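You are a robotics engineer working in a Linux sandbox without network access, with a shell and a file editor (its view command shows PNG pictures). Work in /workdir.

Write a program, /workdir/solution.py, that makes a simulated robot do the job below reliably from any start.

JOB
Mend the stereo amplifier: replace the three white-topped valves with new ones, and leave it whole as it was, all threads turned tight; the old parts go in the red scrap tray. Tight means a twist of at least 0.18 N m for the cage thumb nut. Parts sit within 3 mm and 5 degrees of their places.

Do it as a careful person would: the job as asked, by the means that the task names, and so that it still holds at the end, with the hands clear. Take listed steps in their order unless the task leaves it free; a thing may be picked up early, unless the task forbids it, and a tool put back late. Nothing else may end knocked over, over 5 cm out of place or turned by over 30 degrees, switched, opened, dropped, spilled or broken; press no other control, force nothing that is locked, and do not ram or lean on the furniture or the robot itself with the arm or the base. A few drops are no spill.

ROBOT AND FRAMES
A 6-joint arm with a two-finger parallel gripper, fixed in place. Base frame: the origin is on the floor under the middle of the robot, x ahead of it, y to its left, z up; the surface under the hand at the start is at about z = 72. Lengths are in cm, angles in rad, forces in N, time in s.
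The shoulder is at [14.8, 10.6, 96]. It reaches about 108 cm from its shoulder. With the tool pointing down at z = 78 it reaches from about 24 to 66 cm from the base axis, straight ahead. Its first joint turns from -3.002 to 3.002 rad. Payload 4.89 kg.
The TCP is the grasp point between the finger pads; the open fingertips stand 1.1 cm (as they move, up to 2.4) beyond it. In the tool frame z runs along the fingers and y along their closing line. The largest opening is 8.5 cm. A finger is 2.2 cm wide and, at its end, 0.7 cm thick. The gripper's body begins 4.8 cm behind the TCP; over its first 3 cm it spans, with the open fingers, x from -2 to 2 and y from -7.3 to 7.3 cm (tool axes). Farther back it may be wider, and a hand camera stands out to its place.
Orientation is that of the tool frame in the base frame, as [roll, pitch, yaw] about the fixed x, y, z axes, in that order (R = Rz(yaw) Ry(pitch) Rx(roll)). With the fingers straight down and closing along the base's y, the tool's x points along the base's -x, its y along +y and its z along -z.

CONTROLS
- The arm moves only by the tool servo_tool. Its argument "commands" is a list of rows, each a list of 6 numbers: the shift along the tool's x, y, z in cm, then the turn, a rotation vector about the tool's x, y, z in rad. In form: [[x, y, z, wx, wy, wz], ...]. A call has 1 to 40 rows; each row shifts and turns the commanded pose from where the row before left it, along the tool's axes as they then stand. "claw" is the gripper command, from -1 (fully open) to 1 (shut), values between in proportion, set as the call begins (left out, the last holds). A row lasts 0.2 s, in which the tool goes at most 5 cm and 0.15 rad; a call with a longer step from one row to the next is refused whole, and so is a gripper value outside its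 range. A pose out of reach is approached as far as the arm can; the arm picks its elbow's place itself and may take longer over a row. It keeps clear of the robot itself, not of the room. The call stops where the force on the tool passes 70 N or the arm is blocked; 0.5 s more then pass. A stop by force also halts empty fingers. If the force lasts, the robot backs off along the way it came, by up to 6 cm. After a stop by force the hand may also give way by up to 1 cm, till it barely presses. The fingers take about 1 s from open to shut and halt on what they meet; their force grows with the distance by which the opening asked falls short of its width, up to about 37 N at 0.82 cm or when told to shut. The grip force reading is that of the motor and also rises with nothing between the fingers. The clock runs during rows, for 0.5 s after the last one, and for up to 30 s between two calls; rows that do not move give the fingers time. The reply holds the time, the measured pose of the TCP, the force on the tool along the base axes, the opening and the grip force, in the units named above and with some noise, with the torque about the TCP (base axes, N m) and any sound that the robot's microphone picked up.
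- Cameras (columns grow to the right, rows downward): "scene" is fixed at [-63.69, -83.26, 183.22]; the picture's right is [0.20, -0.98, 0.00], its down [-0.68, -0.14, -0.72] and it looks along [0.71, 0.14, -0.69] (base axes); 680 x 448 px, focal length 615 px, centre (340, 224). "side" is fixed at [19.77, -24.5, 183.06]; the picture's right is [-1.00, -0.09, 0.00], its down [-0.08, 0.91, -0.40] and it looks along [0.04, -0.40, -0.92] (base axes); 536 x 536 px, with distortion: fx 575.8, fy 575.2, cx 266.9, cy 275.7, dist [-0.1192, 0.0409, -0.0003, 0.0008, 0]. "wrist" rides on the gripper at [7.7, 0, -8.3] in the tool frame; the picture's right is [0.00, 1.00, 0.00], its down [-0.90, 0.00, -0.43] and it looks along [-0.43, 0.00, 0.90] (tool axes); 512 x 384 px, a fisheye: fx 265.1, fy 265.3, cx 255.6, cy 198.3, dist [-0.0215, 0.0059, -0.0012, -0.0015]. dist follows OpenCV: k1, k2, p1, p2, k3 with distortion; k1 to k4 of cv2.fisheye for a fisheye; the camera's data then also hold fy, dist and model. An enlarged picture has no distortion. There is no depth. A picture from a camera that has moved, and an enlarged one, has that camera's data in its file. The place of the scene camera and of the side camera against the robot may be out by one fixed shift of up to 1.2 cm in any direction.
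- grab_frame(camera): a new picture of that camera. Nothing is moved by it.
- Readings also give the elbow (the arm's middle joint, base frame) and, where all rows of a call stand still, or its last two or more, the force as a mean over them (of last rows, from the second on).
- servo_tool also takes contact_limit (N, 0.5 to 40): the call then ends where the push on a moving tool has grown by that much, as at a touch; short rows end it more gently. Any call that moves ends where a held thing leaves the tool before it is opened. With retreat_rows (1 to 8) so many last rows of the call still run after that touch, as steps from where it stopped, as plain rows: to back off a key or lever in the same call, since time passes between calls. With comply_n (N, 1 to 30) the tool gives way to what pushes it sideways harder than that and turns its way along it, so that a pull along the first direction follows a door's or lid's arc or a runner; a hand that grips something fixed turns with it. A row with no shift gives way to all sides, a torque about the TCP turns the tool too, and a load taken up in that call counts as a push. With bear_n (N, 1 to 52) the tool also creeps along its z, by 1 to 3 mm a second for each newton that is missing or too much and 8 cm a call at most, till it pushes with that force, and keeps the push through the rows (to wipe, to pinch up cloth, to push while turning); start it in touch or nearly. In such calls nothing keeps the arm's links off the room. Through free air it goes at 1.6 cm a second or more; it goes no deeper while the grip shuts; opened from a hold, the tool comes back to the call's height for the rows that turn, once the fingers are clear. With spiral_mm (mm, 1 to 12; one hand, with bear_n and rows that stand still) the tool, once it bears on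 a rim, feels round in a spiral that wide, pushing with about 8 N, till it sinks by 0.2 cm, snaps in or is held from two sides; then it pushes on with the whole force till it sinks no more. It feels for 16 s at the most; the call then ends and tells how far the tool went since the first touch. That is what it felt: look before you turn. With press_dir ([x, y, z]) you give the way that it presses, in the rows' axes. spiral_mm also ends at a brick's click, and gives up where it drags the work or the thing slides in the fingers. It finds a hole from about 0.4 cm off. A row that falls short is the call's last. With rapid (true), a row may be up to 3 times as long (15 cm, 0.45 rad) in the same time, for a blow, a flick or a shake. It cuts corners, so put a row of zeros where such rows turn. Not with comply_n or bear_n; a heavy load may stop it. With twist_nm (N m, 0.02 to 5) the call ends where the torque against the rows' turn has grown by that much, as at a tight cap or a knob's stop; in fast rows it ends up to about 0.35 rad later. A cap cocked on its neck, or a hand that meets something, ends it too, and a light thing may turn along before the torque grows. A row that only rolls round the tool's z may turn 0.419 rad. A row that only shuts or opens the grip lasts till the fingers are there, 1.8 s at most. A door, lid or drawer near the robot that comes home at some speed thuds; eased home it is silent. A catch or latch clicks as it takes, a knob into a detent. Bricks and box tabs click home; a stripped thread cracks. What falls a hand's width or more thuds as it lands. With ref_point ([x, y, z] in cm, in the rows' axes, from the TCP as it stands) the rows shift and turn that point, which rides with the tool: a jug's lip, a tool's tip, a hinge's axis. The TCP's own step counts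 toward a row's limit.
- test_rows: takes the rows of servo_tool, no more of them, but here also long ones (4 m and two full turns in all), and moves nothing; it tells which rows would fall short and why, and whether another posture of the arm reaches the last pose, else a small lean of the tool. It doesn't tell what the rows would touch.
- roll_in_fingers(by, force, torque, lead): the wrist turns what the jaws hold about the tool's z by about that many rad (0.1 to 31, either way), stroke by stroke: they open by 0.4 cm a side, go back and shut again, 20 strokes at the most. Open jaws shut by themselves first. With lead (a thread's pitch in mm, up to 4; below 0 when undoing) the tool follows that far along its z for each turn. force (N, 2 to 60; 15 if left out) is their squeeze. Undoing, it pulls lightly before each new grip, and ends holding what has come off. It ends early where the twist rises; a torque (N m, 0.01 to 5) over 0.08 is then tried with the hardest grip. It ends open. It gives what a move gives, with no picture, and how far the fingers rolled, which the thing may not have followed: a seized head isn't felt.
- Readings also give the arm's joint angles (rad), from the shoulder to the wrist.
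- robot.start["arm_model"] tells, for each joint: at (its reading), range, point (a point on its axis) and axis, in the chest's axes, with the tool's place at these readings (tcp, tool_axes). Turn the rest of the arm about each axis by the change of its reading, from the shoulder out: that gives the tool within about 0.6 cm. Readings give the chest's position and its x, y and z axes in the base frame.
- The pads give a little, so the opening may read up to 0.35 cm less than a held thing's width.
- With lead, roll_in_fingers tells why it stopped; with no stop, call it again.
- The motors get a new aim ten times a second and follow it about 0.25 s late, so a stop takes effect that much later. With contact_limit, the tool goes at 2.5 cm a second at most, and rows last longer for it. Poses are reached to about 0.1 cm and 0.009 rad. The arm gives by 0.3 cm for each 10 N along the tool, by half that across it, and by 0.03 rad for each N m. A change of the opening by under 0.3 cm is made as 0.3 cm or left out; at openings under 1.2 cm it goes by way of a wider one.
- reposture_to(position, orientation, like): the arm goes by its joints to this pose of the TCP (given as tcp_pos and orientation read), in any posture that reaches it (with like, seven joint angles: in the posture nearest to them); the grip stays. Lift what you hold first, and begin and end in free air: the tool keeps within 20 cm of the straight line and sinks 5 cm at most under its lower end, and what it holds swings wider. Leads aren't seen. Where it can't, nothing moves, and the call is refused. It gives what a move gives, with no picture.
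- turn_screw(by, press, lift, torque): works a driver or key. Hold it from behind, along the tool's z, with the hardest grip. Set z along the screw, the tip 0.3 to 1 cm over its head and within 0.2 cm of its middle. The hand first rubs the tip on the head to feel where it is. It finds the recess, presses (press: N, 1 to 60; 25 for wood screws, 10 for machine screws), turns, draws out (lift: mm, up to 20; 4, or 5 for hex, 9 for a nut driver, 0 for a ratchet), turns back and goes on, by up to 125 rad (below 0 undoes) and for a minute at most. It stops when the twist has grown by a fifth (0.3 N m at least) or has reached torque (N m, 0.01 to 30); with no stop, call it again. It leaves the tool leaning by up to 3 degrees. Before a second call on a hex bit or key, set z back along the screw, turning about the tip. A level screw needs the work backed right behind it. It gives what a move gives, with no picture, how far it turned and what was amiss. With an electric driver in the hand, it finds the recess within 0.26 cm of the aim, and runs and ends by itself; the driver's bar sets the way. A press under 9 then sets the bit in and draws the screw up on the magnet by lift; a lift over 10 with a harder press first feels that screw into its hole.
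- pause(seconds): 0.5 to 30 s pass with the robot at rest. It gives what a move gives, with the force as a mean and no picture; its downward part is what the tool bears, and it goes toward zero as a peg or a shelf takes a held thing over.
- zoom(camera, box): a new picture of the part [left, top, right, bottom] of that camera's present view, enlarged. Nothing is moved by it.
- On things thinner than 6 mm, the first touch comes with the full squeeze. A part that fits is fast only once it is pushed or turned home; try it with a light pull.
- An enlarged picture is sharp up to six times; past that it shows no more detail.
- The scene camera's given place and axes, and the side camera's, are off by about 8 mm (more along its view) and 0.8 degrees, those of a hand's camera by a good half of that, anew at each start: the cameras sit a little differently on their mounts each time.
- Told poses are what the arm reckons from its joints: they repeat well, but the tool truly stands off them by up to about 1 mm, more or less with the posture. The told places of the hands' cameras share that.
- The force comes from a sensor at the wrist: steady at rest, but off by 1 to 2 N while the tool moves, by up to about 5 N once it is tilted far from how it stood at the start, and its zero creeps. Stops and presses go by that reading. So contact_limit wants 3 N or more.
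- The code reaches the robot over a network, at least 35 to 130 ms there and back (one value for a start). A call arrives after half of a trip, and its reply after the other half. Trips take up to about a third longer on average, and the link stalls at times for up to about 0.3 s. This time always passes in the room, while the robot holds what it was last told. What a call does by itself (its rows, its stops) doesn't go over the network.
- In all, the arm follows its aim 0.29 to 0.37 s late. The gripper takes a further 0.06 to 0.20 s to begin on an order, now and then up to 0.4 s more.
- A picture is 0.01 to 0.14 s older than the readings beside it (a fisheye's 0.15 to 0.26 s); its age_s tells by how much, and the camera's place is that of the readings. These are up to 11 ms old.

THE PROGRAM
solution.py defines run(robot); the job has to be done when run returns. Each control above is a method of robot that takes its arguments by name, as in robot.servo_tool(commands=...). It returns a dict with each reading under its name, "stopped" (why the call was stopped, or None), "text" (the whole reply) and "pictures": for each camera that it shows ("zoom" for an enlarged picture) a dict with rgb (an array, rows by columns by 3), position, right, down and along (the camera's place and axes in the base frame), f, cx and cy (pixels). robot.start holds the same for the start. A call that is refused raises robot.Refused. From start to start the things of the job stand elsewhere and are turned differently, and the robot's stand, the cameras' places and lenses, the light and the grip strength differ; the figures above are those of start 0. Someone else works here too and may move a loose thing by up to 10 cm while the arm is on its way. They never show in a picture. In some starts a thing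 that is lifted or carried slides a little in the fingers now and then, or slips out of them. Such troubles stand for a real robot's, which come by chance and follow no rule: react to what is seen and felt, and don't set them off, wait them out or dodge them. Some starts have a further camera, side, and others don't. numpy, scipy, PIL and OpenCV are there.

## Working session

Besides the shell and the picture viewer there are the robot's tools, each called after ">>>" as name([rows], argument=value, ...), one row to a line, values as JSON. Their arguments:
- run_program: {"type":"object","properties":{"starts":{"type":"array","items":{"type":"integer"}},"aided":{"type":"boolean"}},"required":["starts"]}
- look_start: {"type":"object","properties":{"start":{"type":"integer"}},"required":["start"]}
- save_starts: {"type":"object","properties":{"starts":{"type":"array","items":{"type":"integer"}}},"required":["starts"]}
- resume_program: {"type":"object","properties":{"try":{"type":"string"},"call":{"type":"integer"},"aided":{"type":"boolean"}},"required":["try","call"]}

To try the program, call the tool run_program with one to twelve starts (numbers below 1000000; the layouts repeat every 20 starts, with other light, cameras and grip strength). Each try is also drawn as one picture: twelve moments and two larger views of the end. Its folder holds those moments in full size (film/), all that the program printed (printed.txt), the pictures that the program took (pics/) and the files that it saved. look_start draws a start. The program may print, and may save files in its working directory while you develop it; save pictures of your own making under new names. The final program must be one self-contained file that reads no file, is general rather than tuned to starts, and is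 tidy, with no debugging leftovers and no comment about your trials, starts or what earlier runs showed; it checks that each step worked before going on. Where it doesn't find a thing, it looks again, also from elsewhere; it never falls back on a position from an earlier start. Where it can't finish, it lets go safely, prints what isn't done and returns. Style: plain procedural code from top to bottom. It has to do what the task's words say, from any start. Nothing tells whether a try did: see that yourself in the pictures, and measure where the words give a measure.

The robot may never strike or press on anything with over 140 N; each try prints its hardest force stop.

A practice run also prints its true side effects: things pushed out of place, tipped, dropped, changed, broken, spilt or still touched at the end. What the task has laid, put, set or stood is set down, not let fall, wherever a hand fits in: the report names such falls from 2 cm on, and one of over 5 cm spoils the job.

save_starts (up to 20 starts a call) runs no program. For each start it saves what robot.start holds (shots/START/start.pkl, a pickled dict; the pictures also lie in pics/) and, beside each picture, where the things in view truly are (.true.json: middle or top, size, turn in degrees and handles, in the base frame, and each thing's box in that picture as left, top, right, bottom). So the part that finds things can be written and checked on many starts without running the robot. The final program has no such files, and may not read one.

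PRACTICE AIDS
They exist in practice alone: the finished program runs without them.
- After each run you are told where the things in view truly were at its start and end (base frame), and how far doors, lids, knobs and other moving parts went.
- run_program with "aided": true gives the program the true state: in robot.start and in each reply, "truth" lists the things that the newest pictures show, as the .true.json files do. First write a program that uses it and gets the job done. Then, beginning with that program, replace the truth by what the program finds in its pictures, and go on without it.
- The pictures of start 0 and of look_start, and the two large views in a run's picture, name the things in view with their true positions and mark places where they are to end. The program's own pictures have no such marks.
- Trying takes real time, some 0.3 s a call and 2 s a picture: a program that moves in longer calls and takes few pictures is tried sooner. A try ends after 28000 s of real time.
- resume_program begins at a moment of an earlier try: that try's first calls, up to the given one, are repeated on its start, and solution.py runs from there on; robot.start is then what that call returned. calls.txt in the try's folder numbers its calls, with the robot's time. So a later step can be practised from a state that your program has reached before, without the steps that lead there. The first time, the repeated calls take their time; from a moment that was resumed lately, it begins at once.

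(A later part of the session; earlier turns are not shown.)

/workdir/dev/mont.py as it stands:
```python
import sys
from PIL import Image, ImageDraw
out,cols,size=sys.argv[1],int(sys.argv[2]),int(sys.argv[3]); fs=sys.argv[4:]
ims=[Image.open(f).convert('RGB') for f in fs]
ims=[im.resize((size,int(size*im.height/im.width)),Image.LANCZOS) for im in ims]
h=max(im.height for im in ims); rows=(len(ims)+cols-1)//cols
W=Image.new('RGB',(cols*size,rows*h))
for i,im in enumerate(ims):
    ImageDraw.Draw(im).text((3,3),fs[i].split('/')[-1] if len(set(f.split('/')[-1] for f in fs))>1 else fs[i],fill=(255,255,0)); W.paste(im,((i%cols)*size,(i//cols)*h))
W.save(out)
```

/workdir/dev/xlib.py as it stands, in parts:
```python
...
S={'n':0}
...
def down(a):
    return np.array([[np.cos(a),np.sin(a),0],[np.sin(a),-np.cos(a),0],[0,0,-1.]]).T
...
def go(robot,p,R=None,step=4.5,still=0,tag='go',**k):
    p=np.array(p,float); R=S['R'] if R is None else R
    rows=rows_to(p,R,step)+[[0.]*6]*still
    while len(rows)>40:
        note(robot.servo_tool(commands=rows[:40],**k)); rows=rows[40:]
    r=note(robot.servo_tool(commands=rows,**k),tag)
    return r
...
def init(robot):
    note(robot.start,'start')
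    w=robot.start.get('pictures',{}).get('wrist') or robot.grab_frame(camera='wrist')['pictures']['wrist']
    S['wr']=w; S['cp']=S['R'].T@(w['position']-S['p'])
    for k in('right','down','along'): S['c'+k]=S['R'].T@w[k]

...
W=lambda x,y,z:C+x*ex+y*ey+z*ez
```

>>> run_program(starts=[0], aided=true)

```text
start 0: the program ran to its end; ended at 240 s after 41 calls; force stops 0; side effects: none; picture: runs/003_start0/film.png
truly, at the start (base frame, cm): valve cage middle [22.6, -60.8, 86.4], turned -135.0 degrees; mirror-topped valve middle [55.2, -44.5, 79.6], turned -135.0 degrees; mirror-topped valve middle [51.3, -48.4, 79.6], turned -135.0 degrees; mirror-topped valve middle [21.0, -62.4, 84.4], turned -135.0 degrees; mirror-topped valve middle [47.4, -52.3, 79.6], turned -135.0 degrees; cage thumb nut middle [30.3, -53.2, 90.6], turned -135.0 degrees; cage thumb nut middle [15.0, -68.4, 90.6], turned -135.0 degrees; white-topped valve middle [27.5, -55.9, 84.4], turned -135.0 degrees; white-topped valve middle [24.3, -59.2, 84.4], turned -135.0 degrees; white-topped valve middle [17.8, -65.7, 84.4], turned -135.0 degrees; scrap top [9.6, -90.2, 75.2], turned -135.0 degrees; blue lead plug middle [68.4, -33.4, 72.7], turned 137.0 degrees; teal band t-shirt middle [69.3, -8.4, 75.1], its own corners (two of the hem, then the upper outer ends) [[64.6, -13.2, 72.2], [68.4, -8.8, 72.1], [78.6, -12.9, 72.1], [60.2, -6.9, 72.1]], the middle of its top edge [77.1, -1.9, 72.2], 21% lying open; blue lead plug middle [73.3, -38.4, 72.7], turned -46.0 degrees; blue jack lead middle [81.7, -25.2, 72.4]
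truly, at the end (base frame, cm): valve cage middle [22.6, -60.8, 86.4], turned -135.0 degrees; mirror-topped valve middle [55.2, -44.5, 79.6], turned -135.0 degrees; mirror-topped valve middle [51.3, -48.4, 79.6], turned -135.0 degrees; mirror-topped valve middle [21.0, -62.4, 84.4], turned -135.0 degrees; mirror-topped valve middle [47.4, -52.3, 79.6], turned -135.0 degrees; cage thumb nut middle [30.3, -53.2, 91.1], turned -140.0 degrees; cage thumb nut middle [15.0, -68.4, 90.6], turned -135.0 degrees; white-topped valve middle [27.5, -55.9, 84.4], turned -135.0 degrees; white-topped valve middle [24.3, -59.2, 84.4], turned -135.0 degrees; white-topped valve middle [17.8, -65.7, 84.4], turned -135.0 degrees; scrap top [9.6, -90.2, 75.2], turned -135.0 degrees; stereo amplifier middle [25.1, -63.3, 83.1], turned -135.0 degrees; beige repair board middle [24.8, -62.9, 74.0], turned -135.0 degrees; leaflet middle [48.1, -82.7, 85.3], turned -137.0 degrees
p None q6 -0.593 []
roll t 83.5 p [30.25, -53.13, 92.58] o [3.137, 0.005, 2.358] F [-0.6, -0.6, -0.7] T [0.09, -0.09, 0.0] w 4.2 0.1 stop None q6 -0.595 ['mean force: [-0.54, -0.63, -0.68]', 'fingers rolled: -6.283', 'strokes: 4']
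   T {'name': 'cage thumb nut', 'centre': [30.3, -53.2, 90.7], 'size': [2.8, 2.8, 1.4], 'yaw': -135.0, 'tilt': 0, 'foot_top_z': [90.0, 91.4]}
   T {'name': 'cage thumb nut', 'centre': [15.0, -68.4, 90.6], 'size': [2.8, 2.8, 1.4], 'yaw': -135.0, 'tilt': 0, 'foot_top_z': [89.9, 91.3]}
roll t 122.1 p [30.22, -53.15, 92.76] o [3.119, 0.006, 2.354] F [-0.7, -0.3, -1.0] T [0.04, -0.11, -0.02] w 4.2 0.1 stop None q6 -0.597 ['mean force: [-0.73, -0.33, -0.99]', 'fingers rolled: -6.283', 'strokes: 4']
   T {'name': 'cage thumb nut', 'centre': [30.3, -53.2, 90.8], 'size': [2.8, 2.8, 1.4], 'yaw': -135.0, 'tilt': 0, 'foot_top_z': [90.1, 91.5]}
   T {'name': 'cage thumb nut', 'centre': [15.0, -68.4, 90.6], 'size': [2.8, 2.8, 1.4], 'yaw': -135.0, 'tilt': 0, 'foot_top_z': [89.9, 91.3]}
roll t 160.3 p [30.22, -53.17, 92.78] o [3.112, -0.002, 2.351] F [-0.7, -0.2, -0.8] T [0.04, -0.1, 0.0] w 4.2 0.0 stop None q6 -0.595 ['mean force: [-0.81, -0.02, -0.73]', 'fingers rolled: -6.283', 'strokes: 4']
   T {'name': 'cage thumb nut', 'centre': [30.3, -53.2, 90.9], 'size': [2.8, 2.8, 1.4], 'yaw': -136.0, 'tilt': 0, 'foot_top_z': [90.2, 91.6]}
   T {'name': 'cage thumb nut', 'centre': [15.0, -68.4, 90.6], 'size': [2.8, 2.8, 1.4], 'yaw': -135.0, 'tilt': 0, 'foot_top_z': [89.9, 91.3]}
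roll t 200.2 p [30.21, -53.19, 92.89] o [3.103, 0.002, 2.346] F [-0.9, 0.1, 0.0] T [0.0, -0.13, -0.01] w 4.17 0.1 stop None q6 -0.593 ['mean force: [-0.66, -0.07, 0.12]', 'fingers rolled: -6.283', 'strokes: 4']
   T {'name': 'cage thumb nut', 'centre': [30.3, -53.2, 91.0], 'size': [2.8, 2.8, 1.4], 'yaw': -138.0, 'tilt': 0, 'foot_top_z': [90.3, 91.7]}
   T {'name': 'cage thumb nut', 'centre': [15.0, -68.4, 90.6], 'size': [2.8, 2.8, 1.4], 'yaw': -135.0, 'tilt': 0, 'foot_top_z': [89.9, 91.3]}
roll t 239.6 p [30.18, -53.17, 93.0] o [3.094, -0.005, 2.347] F [-0.6, -0.6, 0.0] T [0.09, -0.07, 0.0] w 4.17 0.1 stop None q6 -0.597 ['mean force: [-0.35, -0.56, -0.13]', 'fingers rolled: -6.283', 'strokes: 4']
   T {'name': 'cage thumb nut', 'centre': [30.3, -53.2, 91.1], 'size': [2.8, 2.8, 1.4], 'yaw': -140.0, 'tilt': 0, 'foot_top_z': [90.4, 91.8]}
   T {'name': 'cage thumb nut', 'centre': [15.0, -68.4, 90.6], 'size': [2.8, 2.8, 1.4], 'yaw': -135.0, 'tilt': 0, 'foot_top_z': [89.9, 91.3]}
```

```bash
cd /workdir; d=$(ls -d runs/* | tail -1); cat $d/printed.txt | grep -v '^go' | cut -c1-330;  cd $d; python3 ../../dev/mont.py ../../v/a.png 3 450 b?z.png
```

```text
start t 0.0 p [58.46, -26.23, 109.79] o [3.14, -0.002, -3.14] F [0.1, -0.2, 0.0] T [0.03, 0.01, 0.0] w 8.5 0.1 stop None q6 -0.695 []
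touch 8.5 t 10.2 p [36.76, -39.59, 75.83] o [-3.14, 0.006, 2.362] F [-0.9, -0.1, 0.2] T [0.02, -0.12, 0.0] w 8.5 0.0 stop stopped in row 22: the force on the tool changed by as much as was asked; the commanded pose now lies on the row's line, as far along as the tool got q6 -0.401 ["stopped in row 22: the force on the tool chang
touch 6 t 15.2 p [36.8, -39.6, 76.66] o [-3.133, -0.002, 2.361] F [-0.7, -0.4, 0.0] T [0.03, -0.09, 0.01] w 6.05 0.0 stop stopped in row 15: the force on the tool changed by as much as was asked; the commanded pose now lies on the row's line, as far along as the tool got q6 -0.396 ["stopped in row 15: the force on the tool chang
touch 4.5 t 19.5 p [36.74, -39.59, 76.95] o [-3.133, -0.002, 2.361] F [-0.5, -0.5, -0.2] T [0.08, -0.06, 0.01] w 4.51 0.1 stop stopped in row 11: the force on the tool changed by as much as was asked; the commanded pose now lies on the row's line, as far along as the tool got q6 -0.398 ["stopped in row 11: the force on the tool 
touch 3.6 t 23.4 p [36.83, -39.59, 77.05] o [-3.133, -0.002, 2.361] F [-0.5, -0.4, -0.3] T [0.06, -0.08, 0.0] w 3.64 0.0 stop stopped in row 9: the force on the tool changed by as much as was asked; the commanded pose now lies on the row's line, as far along as the tool got q6 -0.396 ["stopped in row 9: the force on the tool cha
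touch 2.8 t 27.2 p [36.82, -39.59, 77.1] o [-3.133, -0.002, 2.361] F [-0.8, -0.3, -0.6] T [0.05, -0.11, -0.01] w 2.83 0.1 stop stopped in row 9: the force on the tool changed by as much as was asked; the commanded pose now lies on the row's line, as far along as the tool got q6 -0.396 ["stopped in row 9: the force on the tool ch
touch 1.5 t 31.0 p [36.82, -39.58, 77.15] o [-3.133, -0.002, 2.361] F [-0.1, 0.0, -0.6] T [-0.02, -0.03, 0.01] w 1.5 0.0 stop stopped in row 9: the force on the tool changed by as much as was asked; the commanded pose now lies on the row's line, as far along as the tool got q6 -0.396 ["stopped in row 9: the force on the tool cha
touch 0 t 34.9 p [36.71, -39.6, 77.13] o [-3.133, -0.002, 2.361] F [-0.3, -0.5, 0.3] T [0.08, -0.03, 0.02] w 0.0 26.7 stop stopped in row 9: the force on the tool changed by as much as was asked; the commanded pose now lies on the row's line, as far along as the tool got q6 -0.398 ["stopped in row 9: the force on the tool change
   T {'name': 'valve cage', 'centre': [22.6, -60.8, 86.4], 'size': [24.4, 6.8, 12.8], 'yaw': -135.0, 'tilt': 0, 'foot_top_z': [80.0, 92.8]}
   T {'name': 'mirror-topped valve', 'centre': [55.2, -44.5, 79.6], 'size': [3.1, 3.1, 8.5], 'yaw': -135.0, 'tilt': 0, 'foot_top_z': [75.3, 83.8]}
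   T {'name': 'mirror-topped valve', 'centre': [51.3, -48.4, 79.6], 'size': [3.1, 3.1, 8.5], 'yaw': -135.0, 'tilt': 0, 'foot_top_z': [75.3, 83.8]}
   T {'name': 'mirror-topped valve', 'centre': [21.0, -62.4, 84.4], 'size': [3.1, 3.1, 8.5], 'yaw': -135.0, 'tilt': 0, 'foot_top_z': [80.1, 88.6]}
   T {'name': 'mirror-topped valve', 'centre': [47.4, -52.3, 79.6], 'size': [3.1, 3.1, 8.5], 'yaw': -135.0, 'tilt': 0, 'foot_top_z': [75.3, 83.8]}
   T {'name': 'cage thumb nut', 'centre': [30.3, -53.2, 90.6], 'size': [2.8, 2.8, 1.4], 'yaw': -135.0, 'tilt': 0, 'foot_top_z': [89.9, 91.3]}
   T {'name': 'cage thumb nut', 'centre': [15.0, -68.4, 90.6], 'size': [2.8, 2.8, 1.4], 'yaw': -135.0, 'tilt': 0, 'foot_top_z': [89.9, 91.3]}
   T {'name': 'white-topped valve', 'centre': [27.5, -55.9, 84.4], 'size': [3.1, 3.1, 8.5], 'yaw': -135.0, 'tilt': 0, 'foot_top_z': [80.1, 88.6]}
   T {'name': 'white-topped valve', 'centre': [24.3, -59.2, 84.4], 'size': [3.1, 3.1, 8.5], 'yaw': -135.0, 'tilt': 0, 'foot_top_z': [80.1, 88.6]}
   T {'name': 'white-topped valve', 'centre': [17.8, -65.7, 84.4], 'size': [3.1, 3.1, 8.5], 'yaw': -135.0, 'tilt': 0, 'foot_top_z': [80.1, 88.6]}
   T {'name': 'scrap', 'top': [9.6, -90.2, 75.2], 'size': [16.4, 11.4], 'yaw': -135.0}
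   T {'name': 'stereo amplifier', 'centre': [25.1, -63.3, 83.1], 'size': [29.0, 18.4, 16.6], 'yaw': -135.0, 'tilt': 0, 'foot_top_z': [74.8, 91.4]}
   T {'name': 'beige repair board', 'centre': [24.8, -62.9, 74.0], 'size': [84.0, 32.0, 4.0], 'yaw': -135.0, 'tilt': 0, 'foot_top_z': [72.0, 76.0]}
  fix t 39.9 p [30.31, -53.16, 96.02] o [-3.136, 0.0, 2.353] F [-0.6, -0.1, -0.5] T [0.03, -0.08, 0.0] w 4.51 0.0 stop None q6 -0.583 []
  fix t 41.0 p [30.32, -53.15, 96.02] o [3.138, 0.005, 2.36] F [-0.8, -0.1, -0.6] T [0.01, -0.1, 0.0] w 4.51 0.2 stop None q6 -0.593 []
  fix t 43.3 p [30.29, -53.18, 92.53] o [3.141, -0.007, 2.351] F [-0.6, -0.1, -0.8] T [0.01, -0.07, 0.01] w 4.51 0.0 stop None q6 -0.581 []
  fix t 44.4 p [30.33, -53.19, 92.44] o [3.138, 0.005, 2.36] F [-0.7, -0.5, -0.4] T [0.08, -0.09, 0.0] w 4.51 0.1 stop None q6 -0.593 []
roll t 83.5 p [30.25, -53.13, 92.58] o [3.137, 0.005, 2.358] F [-0.6, -0.6, -0.7] T [0.09, -0.09, 0.0] w 4.2 0.1 stop None q6 -0.595 ['mean force: [-0.54, -0.63, -0.68]', 'fingers rolled: -6.283', 'strokes: 4']
   T {'name': 'cage thumb nut', 'centre': [30.3, -53.2, 90.7], 'size': [2.8, 2.8, 1.4], 'yaw': -135.0, 'tilt': 0, 'foot_top_z': [90.0, 91.4]}
   T {'name': 'cage thumb nut', 'centre': [15.0, -68.4, 90.6], 'size': [2.8, 2.8, 1.4], 'yaw': -135.0, 'tilt': 0, 'foot_top_z': [89.9, 91.3]}
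roll t 122.1 p [30.22, -53.15, 92.76] o [3.119, 0.006, 2.354] F [-0.7, -0.3, -1.0] T [0.04, -0.11, -0.02] w 4.2 0.1 stop None q6 -0.597 ['mean force: [-0.73, -0.33, -0.99]', 'fingers rolled: -6.283', 'strokes: 4']
   T {'name': 'cage thumb nut', 'centre': [30.3, -53.2, 90.8], 'size': [2.8, 2.8, 1.4], 'yaw': -135.0, 'tilt': 0, 'foot_top_z': [90.1, 91.5]}
   T {'name': 'cage thumb nut', 'centre': [15.0, -68.4, 90.6], 'size': [2.8, 2.8, 1.4], 'yaw': -135.0, 'tilt': 0, 'foot_top_z': [89.9, 91.3]}
roll t 160.3 p [30.22, -53.17, 92.78] o [3.112, -0.002, 2.351] F [-0.7, -0.2, -0.8] T [0.04, -0.1, 0.0] w 4.2 0.0 stop None q6 -0.595 ['mean force: [-0.81, -0.02, -0.73]', 'fingers rolled: -6.283', 'strokes: 4']
   T {'name': 'cage thumb nut', 'centre': [30.3, -53.2, 90.9], 'size': [2.8, 2.8, 1.4], 'yaw': -136.0, 'tilt': 0, 'foot_top_z': [90.2, 91.6]}
   T {'name': 'cage thumb nut', 'centre': [15.0, -68.4, 90.6], 'size': [2.8, 2.8, 1.4], 'yaw': -135.0, 'tilt': 0, 'foot_top_z': [89.9, 91.3]}
roll t 200.2 p [30.21, -53.19, 92.89] o [3.103, 0.002, 2.346] F [-0.9, 0.1, 0.0] T [0.0, -0.13, -0.01] w 4.17 0.1 stop None q6 -0.593 ['mean force: [-0.66, -0.07, 0.12]', 'fingers rolled: -6.283', 'strokes: 4']
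   T {'name': 'cage thumb nut', 'centre': [30.3, -53.2, 91.0], 'size': [2.8, 2.8, 1.4], 'yaw': -138.0, 'tilt': 0, 'foot_top_z': [90.3, 91.7]}
   T {'name': 'cage thumb nut', 'centre': [15.0, -68.4, 90.6], 'size': [2.8, 2.8, 1.4], 'yaw': -135.0, 'tilt': 0, 'foot_top_z': [89.9, 91.3]}
roll t 239.6 p [30.18, -53.17, 93.0] o [3.094, -0.005, 2.347] F [-0.6, -0.6, 0.0] T [0.09, -0.07, 0.0] w 4.17 0.1 stop None q6 -0.597 ['mean force: [-0.35, -0.56, -0.13]', 'fingers rolled: -6.283', 'strokes: 4']
   T {'name': 'cage thumb nut', 'centre': [30.3, -53.2, 91.1], 'size': [2.8, 2.8, 1.4], 'yaw': -140.0, 'tilt': 0, 'foot_top_z': [90.4, 91.8]}
   T {'name': 'cage thumb nut', 'centre': [15.0, -68.4, 90.6], 'size': [2.8, 2.8, 1.4], 'yaw': -135.0, 'tilt': 0, 'foot_top_z': [89.9, 91.3]}
```

View /workdir/v/a.png

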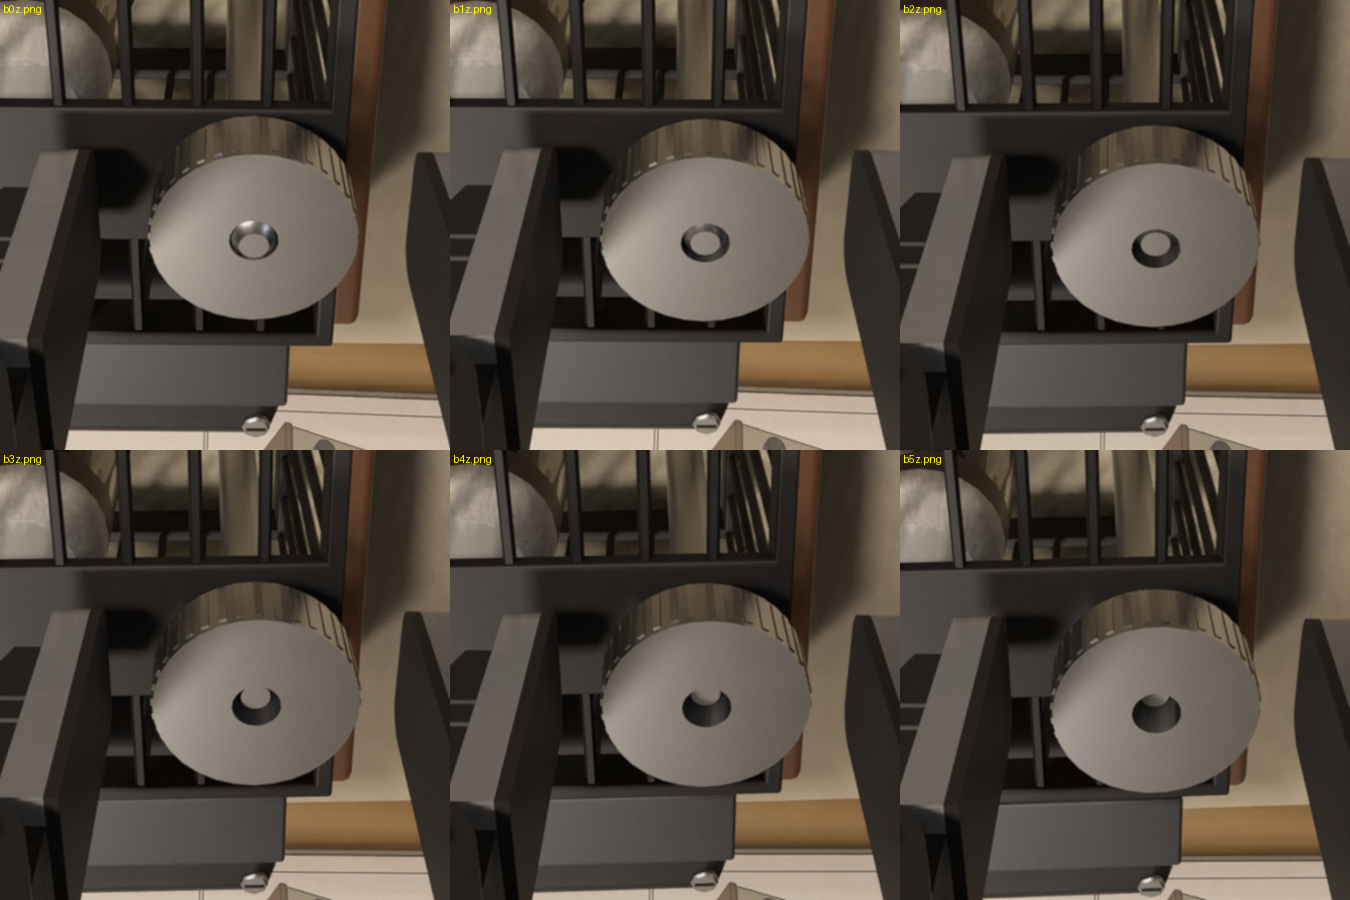

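```bash
cd /workdir; cat > dev/e3.py <<'E'
def run(robot):
    init(robot)
    go(robot,W(-10.8,0,110),down(a-np.pi/2),still=2)
    p0=S['p'].copy(); R0=S['R'].copy()
    def st(row,n=1):
        r=robot.servo_tool(commands=[row]*n+[[0.]*6])
        p=np.array(r['tcp_pos']); R=Rot.from_euler('xyz',r['orientation']).as_matrix()
        print(row,n,(R0.T@(p-p0)).round(2),Rot.from_matrix(R0.T@R).as_rotvec().round(3),r['joint angles'])
    for i in range(3): st([0,0,0,0,0,0])
    for s in (1,-1):
        for i in range(6): st([s*.03,0,0,0,0,0])
    for s in (1,-1):
        for i in range(6): st([0,s*.03,0,0,0,0])
    for s in (1,-1):
        for i in range(6): st([0,0,s*.03,0,0,0])
    for s in (1,-1):
        for i in range(5): st([0,0,0,s*.003,0,0])
    for k in range(2):
        st([0,0,1,0,0,0],3); st([0,0,-1,0,0,0],3)
    st([0,0,0,0,0,.4],5);st([0,0,0,0,0,-.4],10);st([0,0,0,0,0,.4],5)
E
cat dev/xlib.py dev/e3.py > solution.py
```

```text
(no output)
```

>>> run_program(starts=[0])

```text
start 0: the program ran to its end; ended at 67 s after 57 calls; force stops 0; side effects: none; picture: runs/004_start0/film.png
truly, at the start (base frame, cm): valve cage middle [22.6, -60.8, 86.4], turned -135.0 degrees; mirror-topped valve middle [55.2, -44.5, 79.6], turned -135.0 degrees; mirror-topped valve middle [51.3, -48.4, 79.6], turned -135.0 degrees; mirror-topped valve middle [21.0, -62.4, 84.4], turned -135.0 degrees; mirror-topped valve middle [47.4, -52.3, 79.6], turned -135.0 degrees; cage thumb nut middle [30.3, -53.2, 90.6], turned -135.0 degrees; cage thumb nut middle [15.0, -68.4, 90.6], turned -135.0 degrees; white-topped valve middle [27.5, -55.9, 84.4], turned -135.0 degrees; white-topped valve middle [24.3, -59.2, 84.4], turned -135.0 degrees;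 white-topped valve middle [17.8, -65.7, 84.4], turned -135.0 degrees; scrap top [9.6, -90.2, 75.2], turned -135.0 degrees; blue lead plug middle [68.4, -33.4, 72.7], turned 137.0 degrees; teal band t-shirt middle [69.3, -8.4, 75.1], its own corners (two of the hem, then the upper outer ends) [[64.6, -13.2, 72.2], [68.4, -8.8, 72.1], [78.6, -12.9, 72.1], [60.2, -6.9, 72.1]], the middle of its top edge [77.1, -1.9, 72.2], 21% lying open; blue lead plug middle [73.3, -38.4, 72.7], turned -46.0 degrees; blue jack lead middle [81.7, -25.2, 72.4]
truly, at the end (base frame, cm): valve cage middle [22.6, -60.8, 86.4], turned -135.0 degrees; mirror-topped valve middle [55.2, -44.5, 79.6], turned -135.0 degrees; mirror-topped valve middle [51.3, -48.4, 79.6], turned -135.0 degrees; mirror-topped valve middle [21.0, -62.4, 84.4], turned -135.0 degrees; mirror-topped valve middle [47.4, -52.3, 79.6], turned -135.0 degrees; cage thumb nut middle [30.3, -53.2, 90.6], turned -135.0 degrees; cage thumb nut middle [15.0, -68.4, 90.6], turned -135.0 degrees; white-topped valve middle [27.5, -55.9, 84.4], turned -135.0 degrees; white-topped valve middle [24.3, -59.2, 84.4], turned -135.0 degrees; white-topped valve middle [17.8, -65.7, 84.4], turned -135.0 degrees; scrap top [9.6, -90.2, 75.2], turned -135.0 degrees; stereo amplifier middle [25.1, -63.3, 83.1], turned -135.0 degrees; beige repair board middle [24.8, -62.9, 74.0], turned -135.0 degrees
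, 0, -0.03, 0, 0, 0] 1 [0.02 0.04 0.21] [0. 0. 0.] [-1.375, 0.182, 0.0, 1.487, 1.674, 1.569, -0.586]
[0, 0, -0.03, 0, 0, 0] 1 [0.01 0.03 0.09] [0. 0. 0.] [-1.375, 0.182, 0.0, 1.485, 1.67, 1.569, -0.586]
[0, 0, -0.03, 0, 0, 0] 1 [0.02 0.04 0.1 ] [0. 0. 0.] [-1.375, 0.182, 0.0, 1.485, 1.67, 1.569, -0.586]
[0, 0, -0.03, 0, 0, 0] 1 [0.02 0.04 0.1 ] [0. 0. 0.] [-1.375, 0.182, 0.0, 1.485, 1.67, 1.569, -0.586]
[0, 0, -0.03, 0, 0, 0] 1 [ 0.02  0.04 -0.  ] [0. 0. 0.] [-1.375, 0.182, 0.0, 1.482, 1.669, 1.569, -0.586]
[0, 0, -0.03, 0, 0, 0] 1 [ 0.01  0.03 -0.  ] [0. 0. 0.] [-1.375, 0.182, 0.0, 1.482, 1.669, 1.569, -0.586]
[0, 0, 0, 0.003, 0, 0] 1 [ 0.02  0.04 -0.  ] [0. 0. 0.] [-1.375, 0.182, 0.0, 1.482, 1.669, 1.569, -0.586]
[0, 0, 0, 0.003, 0, 0] 1 [ 0.01  0.03 -0.  ] [0. 0. 0.] [-1.375, 0.182, 0.0, 1.482, 1.669, 1.569, -0.586]
[0, 0, 0, 0.003, 0, 0] 1 [ 0.01  0.04 -0.  ] [ 0.007  0.005 -0.   ] [-1.372, 0.183, 0.0, 1.48, 1.669, 1.578, -0.583]
[0, 0, 0, 0.003, 0, 0] 1 [ 0.01  0.04 -0.  ] [ 0.007  0.005 -0.   ] [-1.372, 0.183, 0.0, 1.48, 1.669, 1.578, -0.583]
[0, 0, 0, 0.003, 0, 0] 1 [ 0.01  0.04 -0.  ] [ 0.007  0.005 -0.   ] [-1.372, 0.183, 0.0, 1.48, 1.669, 1.578, -0.583]
[0, 0, 0, -0.003, 0, 0] 1 [ 0.01  0.04 -0.  ] [ 0.007  0.005 -0.   ] [-1.372, 0.183, 0.0, 1.48, 1.669, 1.578, -0.583]
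[0, 0, 0, -0.003, 0, 0] 1 [ 0.01  0.04 -0.  ] [ 0.007  0.005 -0.   ] [-1.372, 0.183, 0.0, 1.48, 1.669, 1.578, -0.583]
[0, 0, 0, -0.003, 0, 0] 1 [ 0.01  0.04 -0.  ] [ 0.007  0.005 -0.   ] [-1.372, 0.183, 0.0, 1.48, 1.669, 1.578, -0.583]
[0, 0, 0, -0.003, 0, 0] 1 [ 0.01  0.04 -0.  ] [0. 0. 0.] [-1.375, 0.182, 0.0, 1.482, 1.669, 1.569, -0.586]
[0, 0, 0, -0.003, 0, 0] 1 [ 0.01  0.03 -0.  ] [0. 0. 0.] [-1.375, 0.182, 0.0, 1.482, 1.669, 1.569, -0.586]
[0, 0, 1, 0, 0, 0] 3 [0.01 0.01 2.98] [0. 0. 0.] [-1.375, 0.19, 0.0, 1.548, 1.744, 1.569, -0.586]
[0, 0, -1, 0, 0, 0] 3 [ 0.05  0.08 -0.03] [0. 0. 0.] [-1.375, 0.18, 0.0, 1.484, 1.669, 1.569, -0.586]
[0, 0, 1, 0, 0, 0] 3 [0.03 0.06 3.01] [0. 0. 0.] [-1.375, 0.19, 0.0, 1.55, 1.744, 1.569, -0.586]
[0, 0, -1, 0, 0, 0] 3 [ 0.04  0.06 -0.  ] [0. 0. 0.] [-1.375, 0.182, 0.0, 1.484, 1.669, 1.569, -0.586]
[0, 0, 0, 0, 0, 0.4] 5 [0.03 0.06 0.01] [-0.003  0.004  2.   ] [-1.377, 0.182, 0.0, 1.482, 1.665, 1.566, 1.412]
[0, 0, 0, 0, 0, -0.4] 10 [0.01 0.06 0.03] [-1.100e-02 -1.000e-03 -2.003e+00] [-1.375, 0.187, 0.0, 1.475, 1.658, 1.567, -2.59]
[0, 0, 0, 0, 0, 0.4] 5 [0.02 0.06 0.01] [-0.     0.004 -0.002] [-1.374, 0.183, 0.0, 1.48, 1.665, 1.571, -0.588]
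```

```bash
cd /workdir; d=$(ls -d runs/* | tail -1); cat $d/printed.txt | head -24 | cut -c1-330
```

```text
start t 0.0 p [58.46, -26.23, 109.79] o [3.14, -0.002, -3.14] F [0.1, -0.2, 0.0] T [0.03, 0.01, 0.0] w 8.5 0.1 stop None q6 -0.695 []
go t 2.9 p [30.21, -53.15, 109.98] o [-3.14, 0.005, 2.353] F [-0.2, -0.1, -0.8] T [0.02, -0.03, 0.0] w 8.5 0.1 stop None q6 -0.586 ['mean force: [-0.99, -0.7, -0.82]']
[0, 0, 0, 0, 0, 0] 1 [-0.01  0.01  0.02] [0. 0. 0.] [-1.375, 0.182, 0.0, 1.482, 1.669, 1.569, -0.586]
[0, 0, 0, 0, 0, 0] 1 [-0.01  0.01  0.02] [0. 0. 0.] [-1.375, 0.182, 0.0, 1.482, 1.669, 1.569, -0.586]
[0, 0, 0, 0, 0, 0] 1 [-0.01  0.01  0.02] [0. 0. 0.] [-1.375, 0.182, 0.0, 1.482, 1.669, 1.569, -0.586]
[0.03, 0, 0, 0, 0, 0] 1 [-0.01  0.01  0.02] [0. 0. 0.] [-1.375, 0.182, 0.0, 1.482, 1.669, 1.569, -0.586]
[0.03, 0, 0, 0, 0, 0] 1 [-0.01  0.01  0.02] [0. 0. 0.] [-1.375, 0.182, 0.0, 1.482, 1.669, 1.569, -0.586]
[0.03, 0, 0, 0, 0, 0] 1 [0.11 0.08 0.01] [0. 0. 0.] [-1.375, 0.18, 0.0, 1.485, 1.669, 1.569, -0.586]
[0.03, 0, 0, 0, 0, 0] 1 [0.11 0.08 0.02] [0. 0. 0.] [-1.375, 0.18, 0.0, 1.485, 1.669, 1.569, -0.586]
[0.03, 0, 0, 0, 0, 0] 1 [ 0.17 -0.03  0.01] [0. 0. 0.] [-1.377, 0.178, 0.0, 1.485, 1.669, 1.569, -0.588]
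[0.03, 0, 0, 0, 0, 0] 1 [ 0.16 -0.02  0.02] [0. 0. 0.] [-1.377, 0.18, 0.0, 1.485, 1.669, 1.569, -0.588]
[-0.03, 0, 0, 0, 0, 0] 1 [ 0.16 -0.02  0.01] [0. 0. 0.] [-1.377, 0.178, 0.0, 1.485, 1.669, 1.569, -0.588]
[-0.03, 0, 0, 0, 0, 0] 1 [ 0.16 -0.02  0.01] [0. 0. 0.] [-1.377, 0.18, 0.0, 1.485, 1.669, 1.569, -0.588]
[-0.03, 0, 0, 0, 0, 0] 1 [0.1  0.08 0.01] [-0.     0.002 -0.   ] [-1.375, 0.18, 0.0, 1.485, 1.669, 1.569, -0.586]
[-0.03, 0, 0, 0, 0, 0] 1 [ 0.11  0.08 -0.  ] [0. 0. 0.] [-1.375, 0.18, 0.0, 1.485, 1.669, 1.569, -0.586]
[-0.03, 0, 0, 0, 0, 0] 1 [0.   0.03 0.02] [0. 0. 0.] [-1.375, 0.182, 0.0, 1.482, 1.669, 1.569, -0.586]
[-0.03, 0, 0, 0, 0, 0] 1 [0.01 0.02 0.01] [0. 0. 0.] [-1.375, 0.182, 0.0, 1.482, 1.669, 1.569, -0.586]
[0, 0.03, 0, 0, 0, 0] 1 [0.01 0.02 0.01] [0. 0. 0.] [-1.375, 0.182, 0.0, 1.482, 1.669, 1.569, -0.586]
[0, 0.03, 0, 0, 0, 0] 1 [-0.05  0.09 -0.01] [-0.     0.002 -0.   ] [-1.374, 0.183, 0.0, 1.482, 1.669, 1.569, -0.585]
[0, 0.03, 0, 0, 0, 0] 1 [-0.05  0.09 -0.01] [0. 0. 0.] [-1.374, 0.182, 0.0, 1.482, 1.669, 1.569, -0.585]
[0, 0.03, 0, 0, 0, 0] 1 [ 0.04  0.16 -0.03] [0. 0. 0.] [-1.374, 0.18, 0.0, 1.485, 1.669, 1.569, -0.585]
[0, 0.03, 0, 0, 0, 0] 1 [ 0.04  0.15 -0.02] [0. 0. 0.] [-1.374, 0.18, 0.0, 1.485, 1.669, 1.569, -0.585]
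[0, 0.03, 0, 0, 0, 0] 1 [-0.01  0.23 -0.  ] [-0.     0.002 -0.   ] [-1.372, 0.18, 0.0, 1.484, 1.669, 1.569, -0.583]
[0, -0.03, 0, 0, 0, 0] 1 [0.03 0.17 0.01] [0. 0. 0.] [-1.374, 0.18, 0.0, 1.485, 1.669, 1.569, -0.585]
```

```bash
cd /workdir; cat > dev/xlib.py <<'E'
import numpy as np, cv2, pickle, json, time
from scipy.spatial.transform import Rotation as Rot
S={'n':0}
KNOWN=('time','tcp_pos','orientation','force','torque','width','finger_force','joint angles','elbow','joints allow','chest')
def extra(r): return [l[:60] for l in r['text'].split('\n') if not l.startswith(KNOWN)]
def note(r,tag=''):
    S['r']=r; S['p']=np.array(r['tcp_pos'],float); S['R']=Rot.from_euler('xyz',r['orientation']).as_matrix()
    if tag: print(tag,r['time'],'p',loc(S['p']).round(2).tolist(),'tilt',S['R'][:2,2].round(3).tolist(),'F',r['force'],'T',r['torque'],'w',r['width'],r['finger_force'],'q6',r['joint angles'][-1],*extra(r))
    return r
def sync(free=True):
    e=S['p']-S['ap']; S['ap']=S['p']-np.clip(e,-.07,.07)
    w=Rot.from_matrix(S['R']@S['aR'].T).as_rotvec(); S['aR']=Rot.from_rotvec(-np.clip(w,-.0055,.0055)).as_matrix()@S['R']
def reset(): S['ap']=S['p'].copy(); S['aR']=S['R'].copy()
def servo(robot,rows,tag='',free=True,**k):
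    rows=[[float(v) for v in r] for r in rows]
    p0=S['ap'].copy()
    r=robot.servo_tool(commands=rows,**k)
    for row in rows:
        S['ap']=S['ap']+S['aR']@np.array(row[:3]); S['aR']=S['aR']@Rot.from_rotvec(row[3:]).as_matrix()
    note(r,tag or ('STOP' if r['stopped'] else ''))
    if r['stopped']:
        d=S['ap']-p0
        if np.linalg.norm(d)>1e-3: d/=np.linalg.norm(d); S['ap']=p0+d*((S['p']-p0)@d)
        w=Rot.from_matrix(S['aR'].T@S['R']).as_rotvec(); S['aR']=S['aR']@Rot.from_rotvec([0,0,w[2]*(abs(w[2])>.02)]).as_matrix()
    elif free: sync()
    return r
def down(a):
    return np.array([[np.cos(a),np.sin(a),0],[np.sin(a),-np.cos(a),0],[0,0,-1.]]).T
def rows_to(p,R,step=4.5,turn=0.14):
    p0,R0=S['ap'],S['aR']
    w=Rot.from_matrix(R0.T@R).as_rotvec()
    n=int(max(1,np.ceil(np.linalg.norm(p-p0)/step),np.ceil(np.linalg.norm(w)/turn)))
    return [[*((R0@Rot.from_rotvec(w*i/n).as_matrix()).T@(p-p0)/n),*(w/n)] for i in range(n)]
def go(robot,p,R=None,step=4.5,still=0,tag='',**k):
    p=np.array(p,float); R=S['aR'] if R is None else R
    rows=rows_to(p,R,step)+[[0.]*6]*still
    while len(rows)>40:
        r=servo(robot,rows[:40],**k); rows=rows[40:]
        if r['stopped']: return r
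    return servo(robot,rows,tag,**k)
def spin(robot,by,dz=0,**k):
    n=int(np.ceil(abs(by)/.4)); return servo(robot,[[0,0,dz/n,0,0,by/n]]*n,**k)
def keep(pic,name):
    pickle.dump((pic,S['p'],S['R']),open(name+'.pkl','wb'))
    cv2.imwrite(name+'.png',pic['rgb'][:,:,::-1])
def grab(robot,name,cam='wrist'):
    r=robot.grab_frame(camera=cam); S['g']=r; keep(r['pictures'][cam],name); return r['pictures'][cam]
def project(pic,P):
    d=np.atleast_2d(P)-pic['position']
    x,y,z=d@pic['right'],d@pic['down'],d@pic['along']
    fy=pic.get('fy',pic['f'])
    if pic.get('model')=='fisheye':
        r=np.hypot(x,y); t=np.arctan2(r,z); k=pic['dist']
        td=t*(1+k[0]*t**2+k[1]*t**4+k[2]*t**6+k[3]*t**8)
        u,v=x*td/r,y*td/r
    else: u,v=x/z,y/z
    return np.stack([pic['f']*u+pic['cx'],fy*v+pic['cy']],-1)
def zoom(robot,name,box,cam='wrist'):
    r=robot.zoom(camera=cam,box=[int(b) for b in box]); p=r['pictures']['zoom']; keep(p,name); S['g']=r
    return p
def zoom_at(robot,name,P,half=43):
    pic=dict(S['wr']); 
    pic['position']=S['p']+S['R']@S['cp']
    for k in('right','down','along'): pic[k]=S['R']@S['c'+k]
    u,v=project(pic,np.array(P,float))[0]
    u=np.clip(u,half,512-half); v=np.clip(v,half,384-half)
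    return zoom(robot,name,[u-half,v-half,u+half,v+half])
def zoom_fix(robot,name,P,cam='scene',half=57):
    pic=robot.grab_frame(camera=cam)['pictures'][cam]; u,v=project(pic,np.array(P,float))[0]
    h,w=pic['rgb'].shape[:2]; u=np.clip(u,half,w-half); v=np.clip(v,half,h-half)
    return zoom(robot,name,[u-half,v-half,u+half,v+half],cam)
def init(robot):
    note(robot.start,'start'); reset()
    w=robot.start.get('pictures',{}).get('wrist') or robot.grab_frame(camera='wrist')['pictures']['wrist']
    S['wr']=w; S['cp']=S['R'].T@(w['position']-S['p'])
    for k in('right','down','along'): S['c'+k]=S['R'].T@w[k]
def claw(w): return float(np.clip(1-2*w/8.5,-1,1))
def grip(robot,c,n=1,tag=''): return servo(robot,[[0.]*6]*n,tag,free=False,claw=c)
def truth(robot,words=('valve','nut'),cam='wrist'):
    r=robot.grab_frame(camera=cam)
    for t in r['truth'] if isinstance(r['truth'],list) else r['truth']['things']:
        if words is None or any(w in t['name'] for w in words): print('   T',t['name'],loc(np.array(t.get('centre',t.get('top')))).round(2).tolist(),t.get('yaw'),t.get('tilt'),t.get('foot_top_z'))
C=np.array([22.63,-60.81,0]); a=np.radians(-135)
ex=np.array([np.cos(a),np.sin(a),0]); ey=np.array([-np.sin(a),np.cos(a),0]); ez=np.array([0,0,1.])
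W=lambda x,y,z:C+x*ex+y*ey+z*ez
loc=lambda p:np.array([(p-C)@ex,(p-C)@ey,p[2]])
E
cat > dev/e4.py <<'E'
def unscrew(robot,x,name):
    go(robot,W(x,0,100),down(a-np.pi/2),claw=claw(4.2))
    q=S['r']['joint angles'][-1]
    spin(robot,2.6-q)
    go(robot,W(x,0,92.4),still=1,tag='at')
    for i in range(18):
        grip(robot,1,tag='grip')
        spin(robot,-5.2,-.083,free=False,tag='turn')
        f0=S['r']['force'][2]; z0=S['p'][2]
        r=servo(robot,[[0,0,-.25,0,0,0],[0]*6,[0]*6],'pull',free=False)
        if r['force'][2]-f0>-2.5 : break
        servo(robot,[[0,0,.25,0,0,0]],free=False)
        grip(robot,claw(3.8))
        spin(robot,5.2)
        if i%3==0: truth(robot,('nut',))
    servo(robot,[[0,0,-.5,0,0,0]]*8,'lift',contact_limit=6)
    truth(robot,('nut',))
    spin(robot,q-S['r']['joint angles'][-1])
    zoom_at(robot,name+'a',W(x,0,93),60)
def run(robot):
    init(robot)
    unscrew(robot,-10.8,'c0')
    go(robot,W(-10.8,0,100),down(a-np.pi/2))
    go(robot,W(-20,-6,100))
    go(robot,W(-20,-6,78.5))
    go(robot,W(-20,-6,76.5),step=.1,contact_limit=4,tag='put')
    grip(robot,claw(4.2)); go(robot,W(-20,-6,100)); truth(robot,('nut',))
    go(robot,W(-10.8,0,96)); zoom_at(robot,'c1',W(-10.8,0,91),43)
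E
cat dev/xlib.py dev/e4.py > solution.py
```

```text
(no output)
```

>>> run_program(starts=[0], aided=true)

```text
start 0: the program ran to its end; ended at 110 s after 64 calls; force stops 0; side effects: none; picture: runs/005_start0/film.png
truly, at the start (base frame, cm): valve cage middle [22.6, -60.8, 86.4], turned -135.0 degrees; mirror-topped valve middle [55.2, -44.5, 79.6], turned -135.0 degrees; mirror-topped valve middle [51.3, -48.4, 79.6], turned -135.0 degrees; mirror-topped valve middle [21.0, -62.4, 84.4], turned -135.0 degrees; mirror-topped valve middle [47.4, -52.3, 79.6], turned -135.0 degrees; cage thumb nut middle [30.3, -53.2, 90.6], turned -135.0 degrees; cage thumb nut middle [15.0, -68.4, 90.6], turned -135.0 degrees; white-topped valve middle [27.5, -55.9, 84.4], turned -135.0 degrees; white-topped valve middle [24.3, -59.2, 84.4], turned -135.0 degrees; white-topped valve middle [17.8, -65.7, 84.4], turned -135.0 degrees; scrap top [9.6, -90.2, 75.2], turned -135.0 degrees; blue lead plug middle [68.4, -33.4, 72.7], turned 137.0 degrees; teal band t-shirt middle [69.3, -8.4, 75.1], its own corners (two of the hem, then the upper outer ends) [[64.6, -13.2, 72.2], [68.4, -8.8, 72.1], [78.6, -12.9, 72.1], [60.2, -6.9, 72.1]], the middle of its top edge [77.1, -1.9, 72.2], 21% lying open; blue lead plug middle [73.3, -38.4, 72.7], turned -46.0 degrees; blue jack lead middle [81.7, -25.2, 72.4]
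truly, at the end (base frame, cm): valve cage middle [22.6, -60.8, 86.4], turned -135.0 degrees; mirror-topped valve middle [55.2, -44.5, 79.6], turned -135.0 degrees; mirror-topped valve middle [51.3, -48.4, 79.6], turned -135.0 degrees; mirror-topped valve middle [21.0, -62.4, 84.4], turned -135.0 degrees; mirror-topped valve middle [47.4, -52.3, 79.6], turned -135.0 degrees; cage thumb nut middle [32.6, -42.5, 75.5], turned -29.0 degrees; cage thumb nut middle [15.0, -68.4, 90.6], turned -135.0 degrees; white-topped valve middle [27.5, -55.9, 84.4], turned -135.0 degrees; white-topped valve middle [24.3, -59.2, 84.4], turned -135.0 degrees; white-topped valve middle [17.8, -65.7, 84.4], turned -135.0 degrees; scrap top [9.6, -90.2, 75.2], turned -135.0 degrees; stereo amplifier middle [25.1, -63.3, 83.1], turned -135.0 degrees; beige repair board middle [24.8, -62.9, 74.0], turned -135.0 degrees; leaflet middle [48.1, -82.7, 85.3], turned -137.0 degrees
-8.94]
   T cage thumb nut [-10.8, 0.04, 90.9] -23.0 0 [90.2, 91.6]
   T cage thumb nut [10.76, -0.03, 90.6] -135.0 0 [89.9, 91.3]
grip 56.5 p [-10.8, -0.04, 92.94] tilt [0.004, 0.001] F [-1.1, 0.0, -0.7] T [0.0, -0.14, 0.0] w 2.76 36.9 q6 2.595 mean force: [-0.94, 0.17, -0.96]
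turn 59.7 p [-10.81, -0.02, 93.03] tilt [0.001, 0.002] F [-1.0, -0.1, 0.0] T [0.02, -0.13, -0.03] w 2.76 37.1 q6 -2.602
pull 61.0 p [-10.81, -0.01, 93.03] tilt [-0.002, 0.004] F [-1.1, -0.7, -9.1] T [0.04, -0.08, 0.03] w 2.76 36.8 q6 -2.601 mean force: [-0.78, -1.22, -8.03]
grip 67.6 p [-10.81, 0.01, 93.06] tilt [0.001, 0.001] F [-1.6, -0.9, -0.5] T [0.02, -0.12, 0.01] w 2.76 36.6 q6 2.602 mean force: [-1.22, -0.62, -0.57]
turn 70.9 p [-10.79, -0.03, 93.12] tilt [0.0, 0.002] F [-0.2, -0.7, -3.0] T [0.05, -0.06, -0.03] w 2.76 36.1 q6 -2.601
pull 72.1 p [-10.79, -0.03, 93.12] tilt [0.0, 0.002] F [-0.5, -0.3, -9.1] T [0.01, -0.05, 0.02] w 2.76 36.9 q6 -2.601 mean force: [-0.41, -0.73, -8.56]
grip 78.8 p [-10.81, -0.04, 93.23] tilt [0.001, 0.001] F [-0.6, -0.5, -0.4] T [0.09, -0.14, -0.01] w 2.76 36.3 q6 2.602 mean force: [-0.95, -0.42, -0.6]
turn 82.1 p [-10.78, -0.05, 93.3] tilt [0.001, -0.001] F [-1.0, -0.5, -0.2] T [0.12, -0.1, -0.03] w 2.73 37.0 q6 -2.602
pull 83.4 p [-10.78, -0.05, 93.31] tilt [0.002, -0.001] F [-1.0, -1.3, -6.5] T [0.15, -0.11, 0.02] w 2.73 36.7 q6 -2.604 mean force: [-0.9, -1.45, -5.82]
   T cage thumb nut [-10.8, 0.04, 91.2] 148.0 0 [90.5, 91.9]
   T cage thumb nut [10.76, -0.03, 90.6] -135.0 0 [89.9, 91.3]
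grip 90.1 p [-10.8, -0.06, 93.32] tilt [-0.001, 0.002] F [0.0, 0.1, -0.5] T [0.02, -0.04, -0.03] w 2.73 37.2 q6 2.597 mean force: [0.0, -0.14, -0.53]
turn 93.4 p [-10.82, -0.06, 93.4] tilt [0.001, -0.001] F [-0.9, -0.4, -1.0] T [0.06, -0.13, 0.0] w 2.73 36.8 q6 -2.601
pull 94.7 p [-10.83, -0.07, 93.7] tilt [0.001, -0.001] F [-0.4, -0.1, -1.0] T [0.02, -0.06, -0.01] w 2.73 36.3 q6 -2.599 mean force: [-0.41, -0.2, -1.08]
lift 96.9 p [-10.85, -0.07, 97.67] tilt [0.001, -0.001] F [-0.5, -0.4, -1.3] T [0.06, -0.07, -0.02] w 2.73 37.0 q6 -2.599
   T cage thumb nut [-10.88, -0.03, 95.5] 86.0 0 [94.8, 96.2]
   T cage thumb nut [10.76, -0.03, 90.6] -135.0 0 [89.9, 91.3]
put 105.7 p [-20.01, -6.0, 77.69] tilt [-0.003, 0.0] F [-0.7, -0.5, -0.3] T [0.06, -0.09, 0.0] w 2.73 36.6 q6 -0.497 stopped in row 12: the force on the tool changed by as much 
   T cage thumb nut [-20.0, -5.9, 75.5] -29.0 0 [74.8, 76.2]
   T cage thumb nut [10.76, -0.03, 90.6] -135.0 0 [89.9, 91.3]
```

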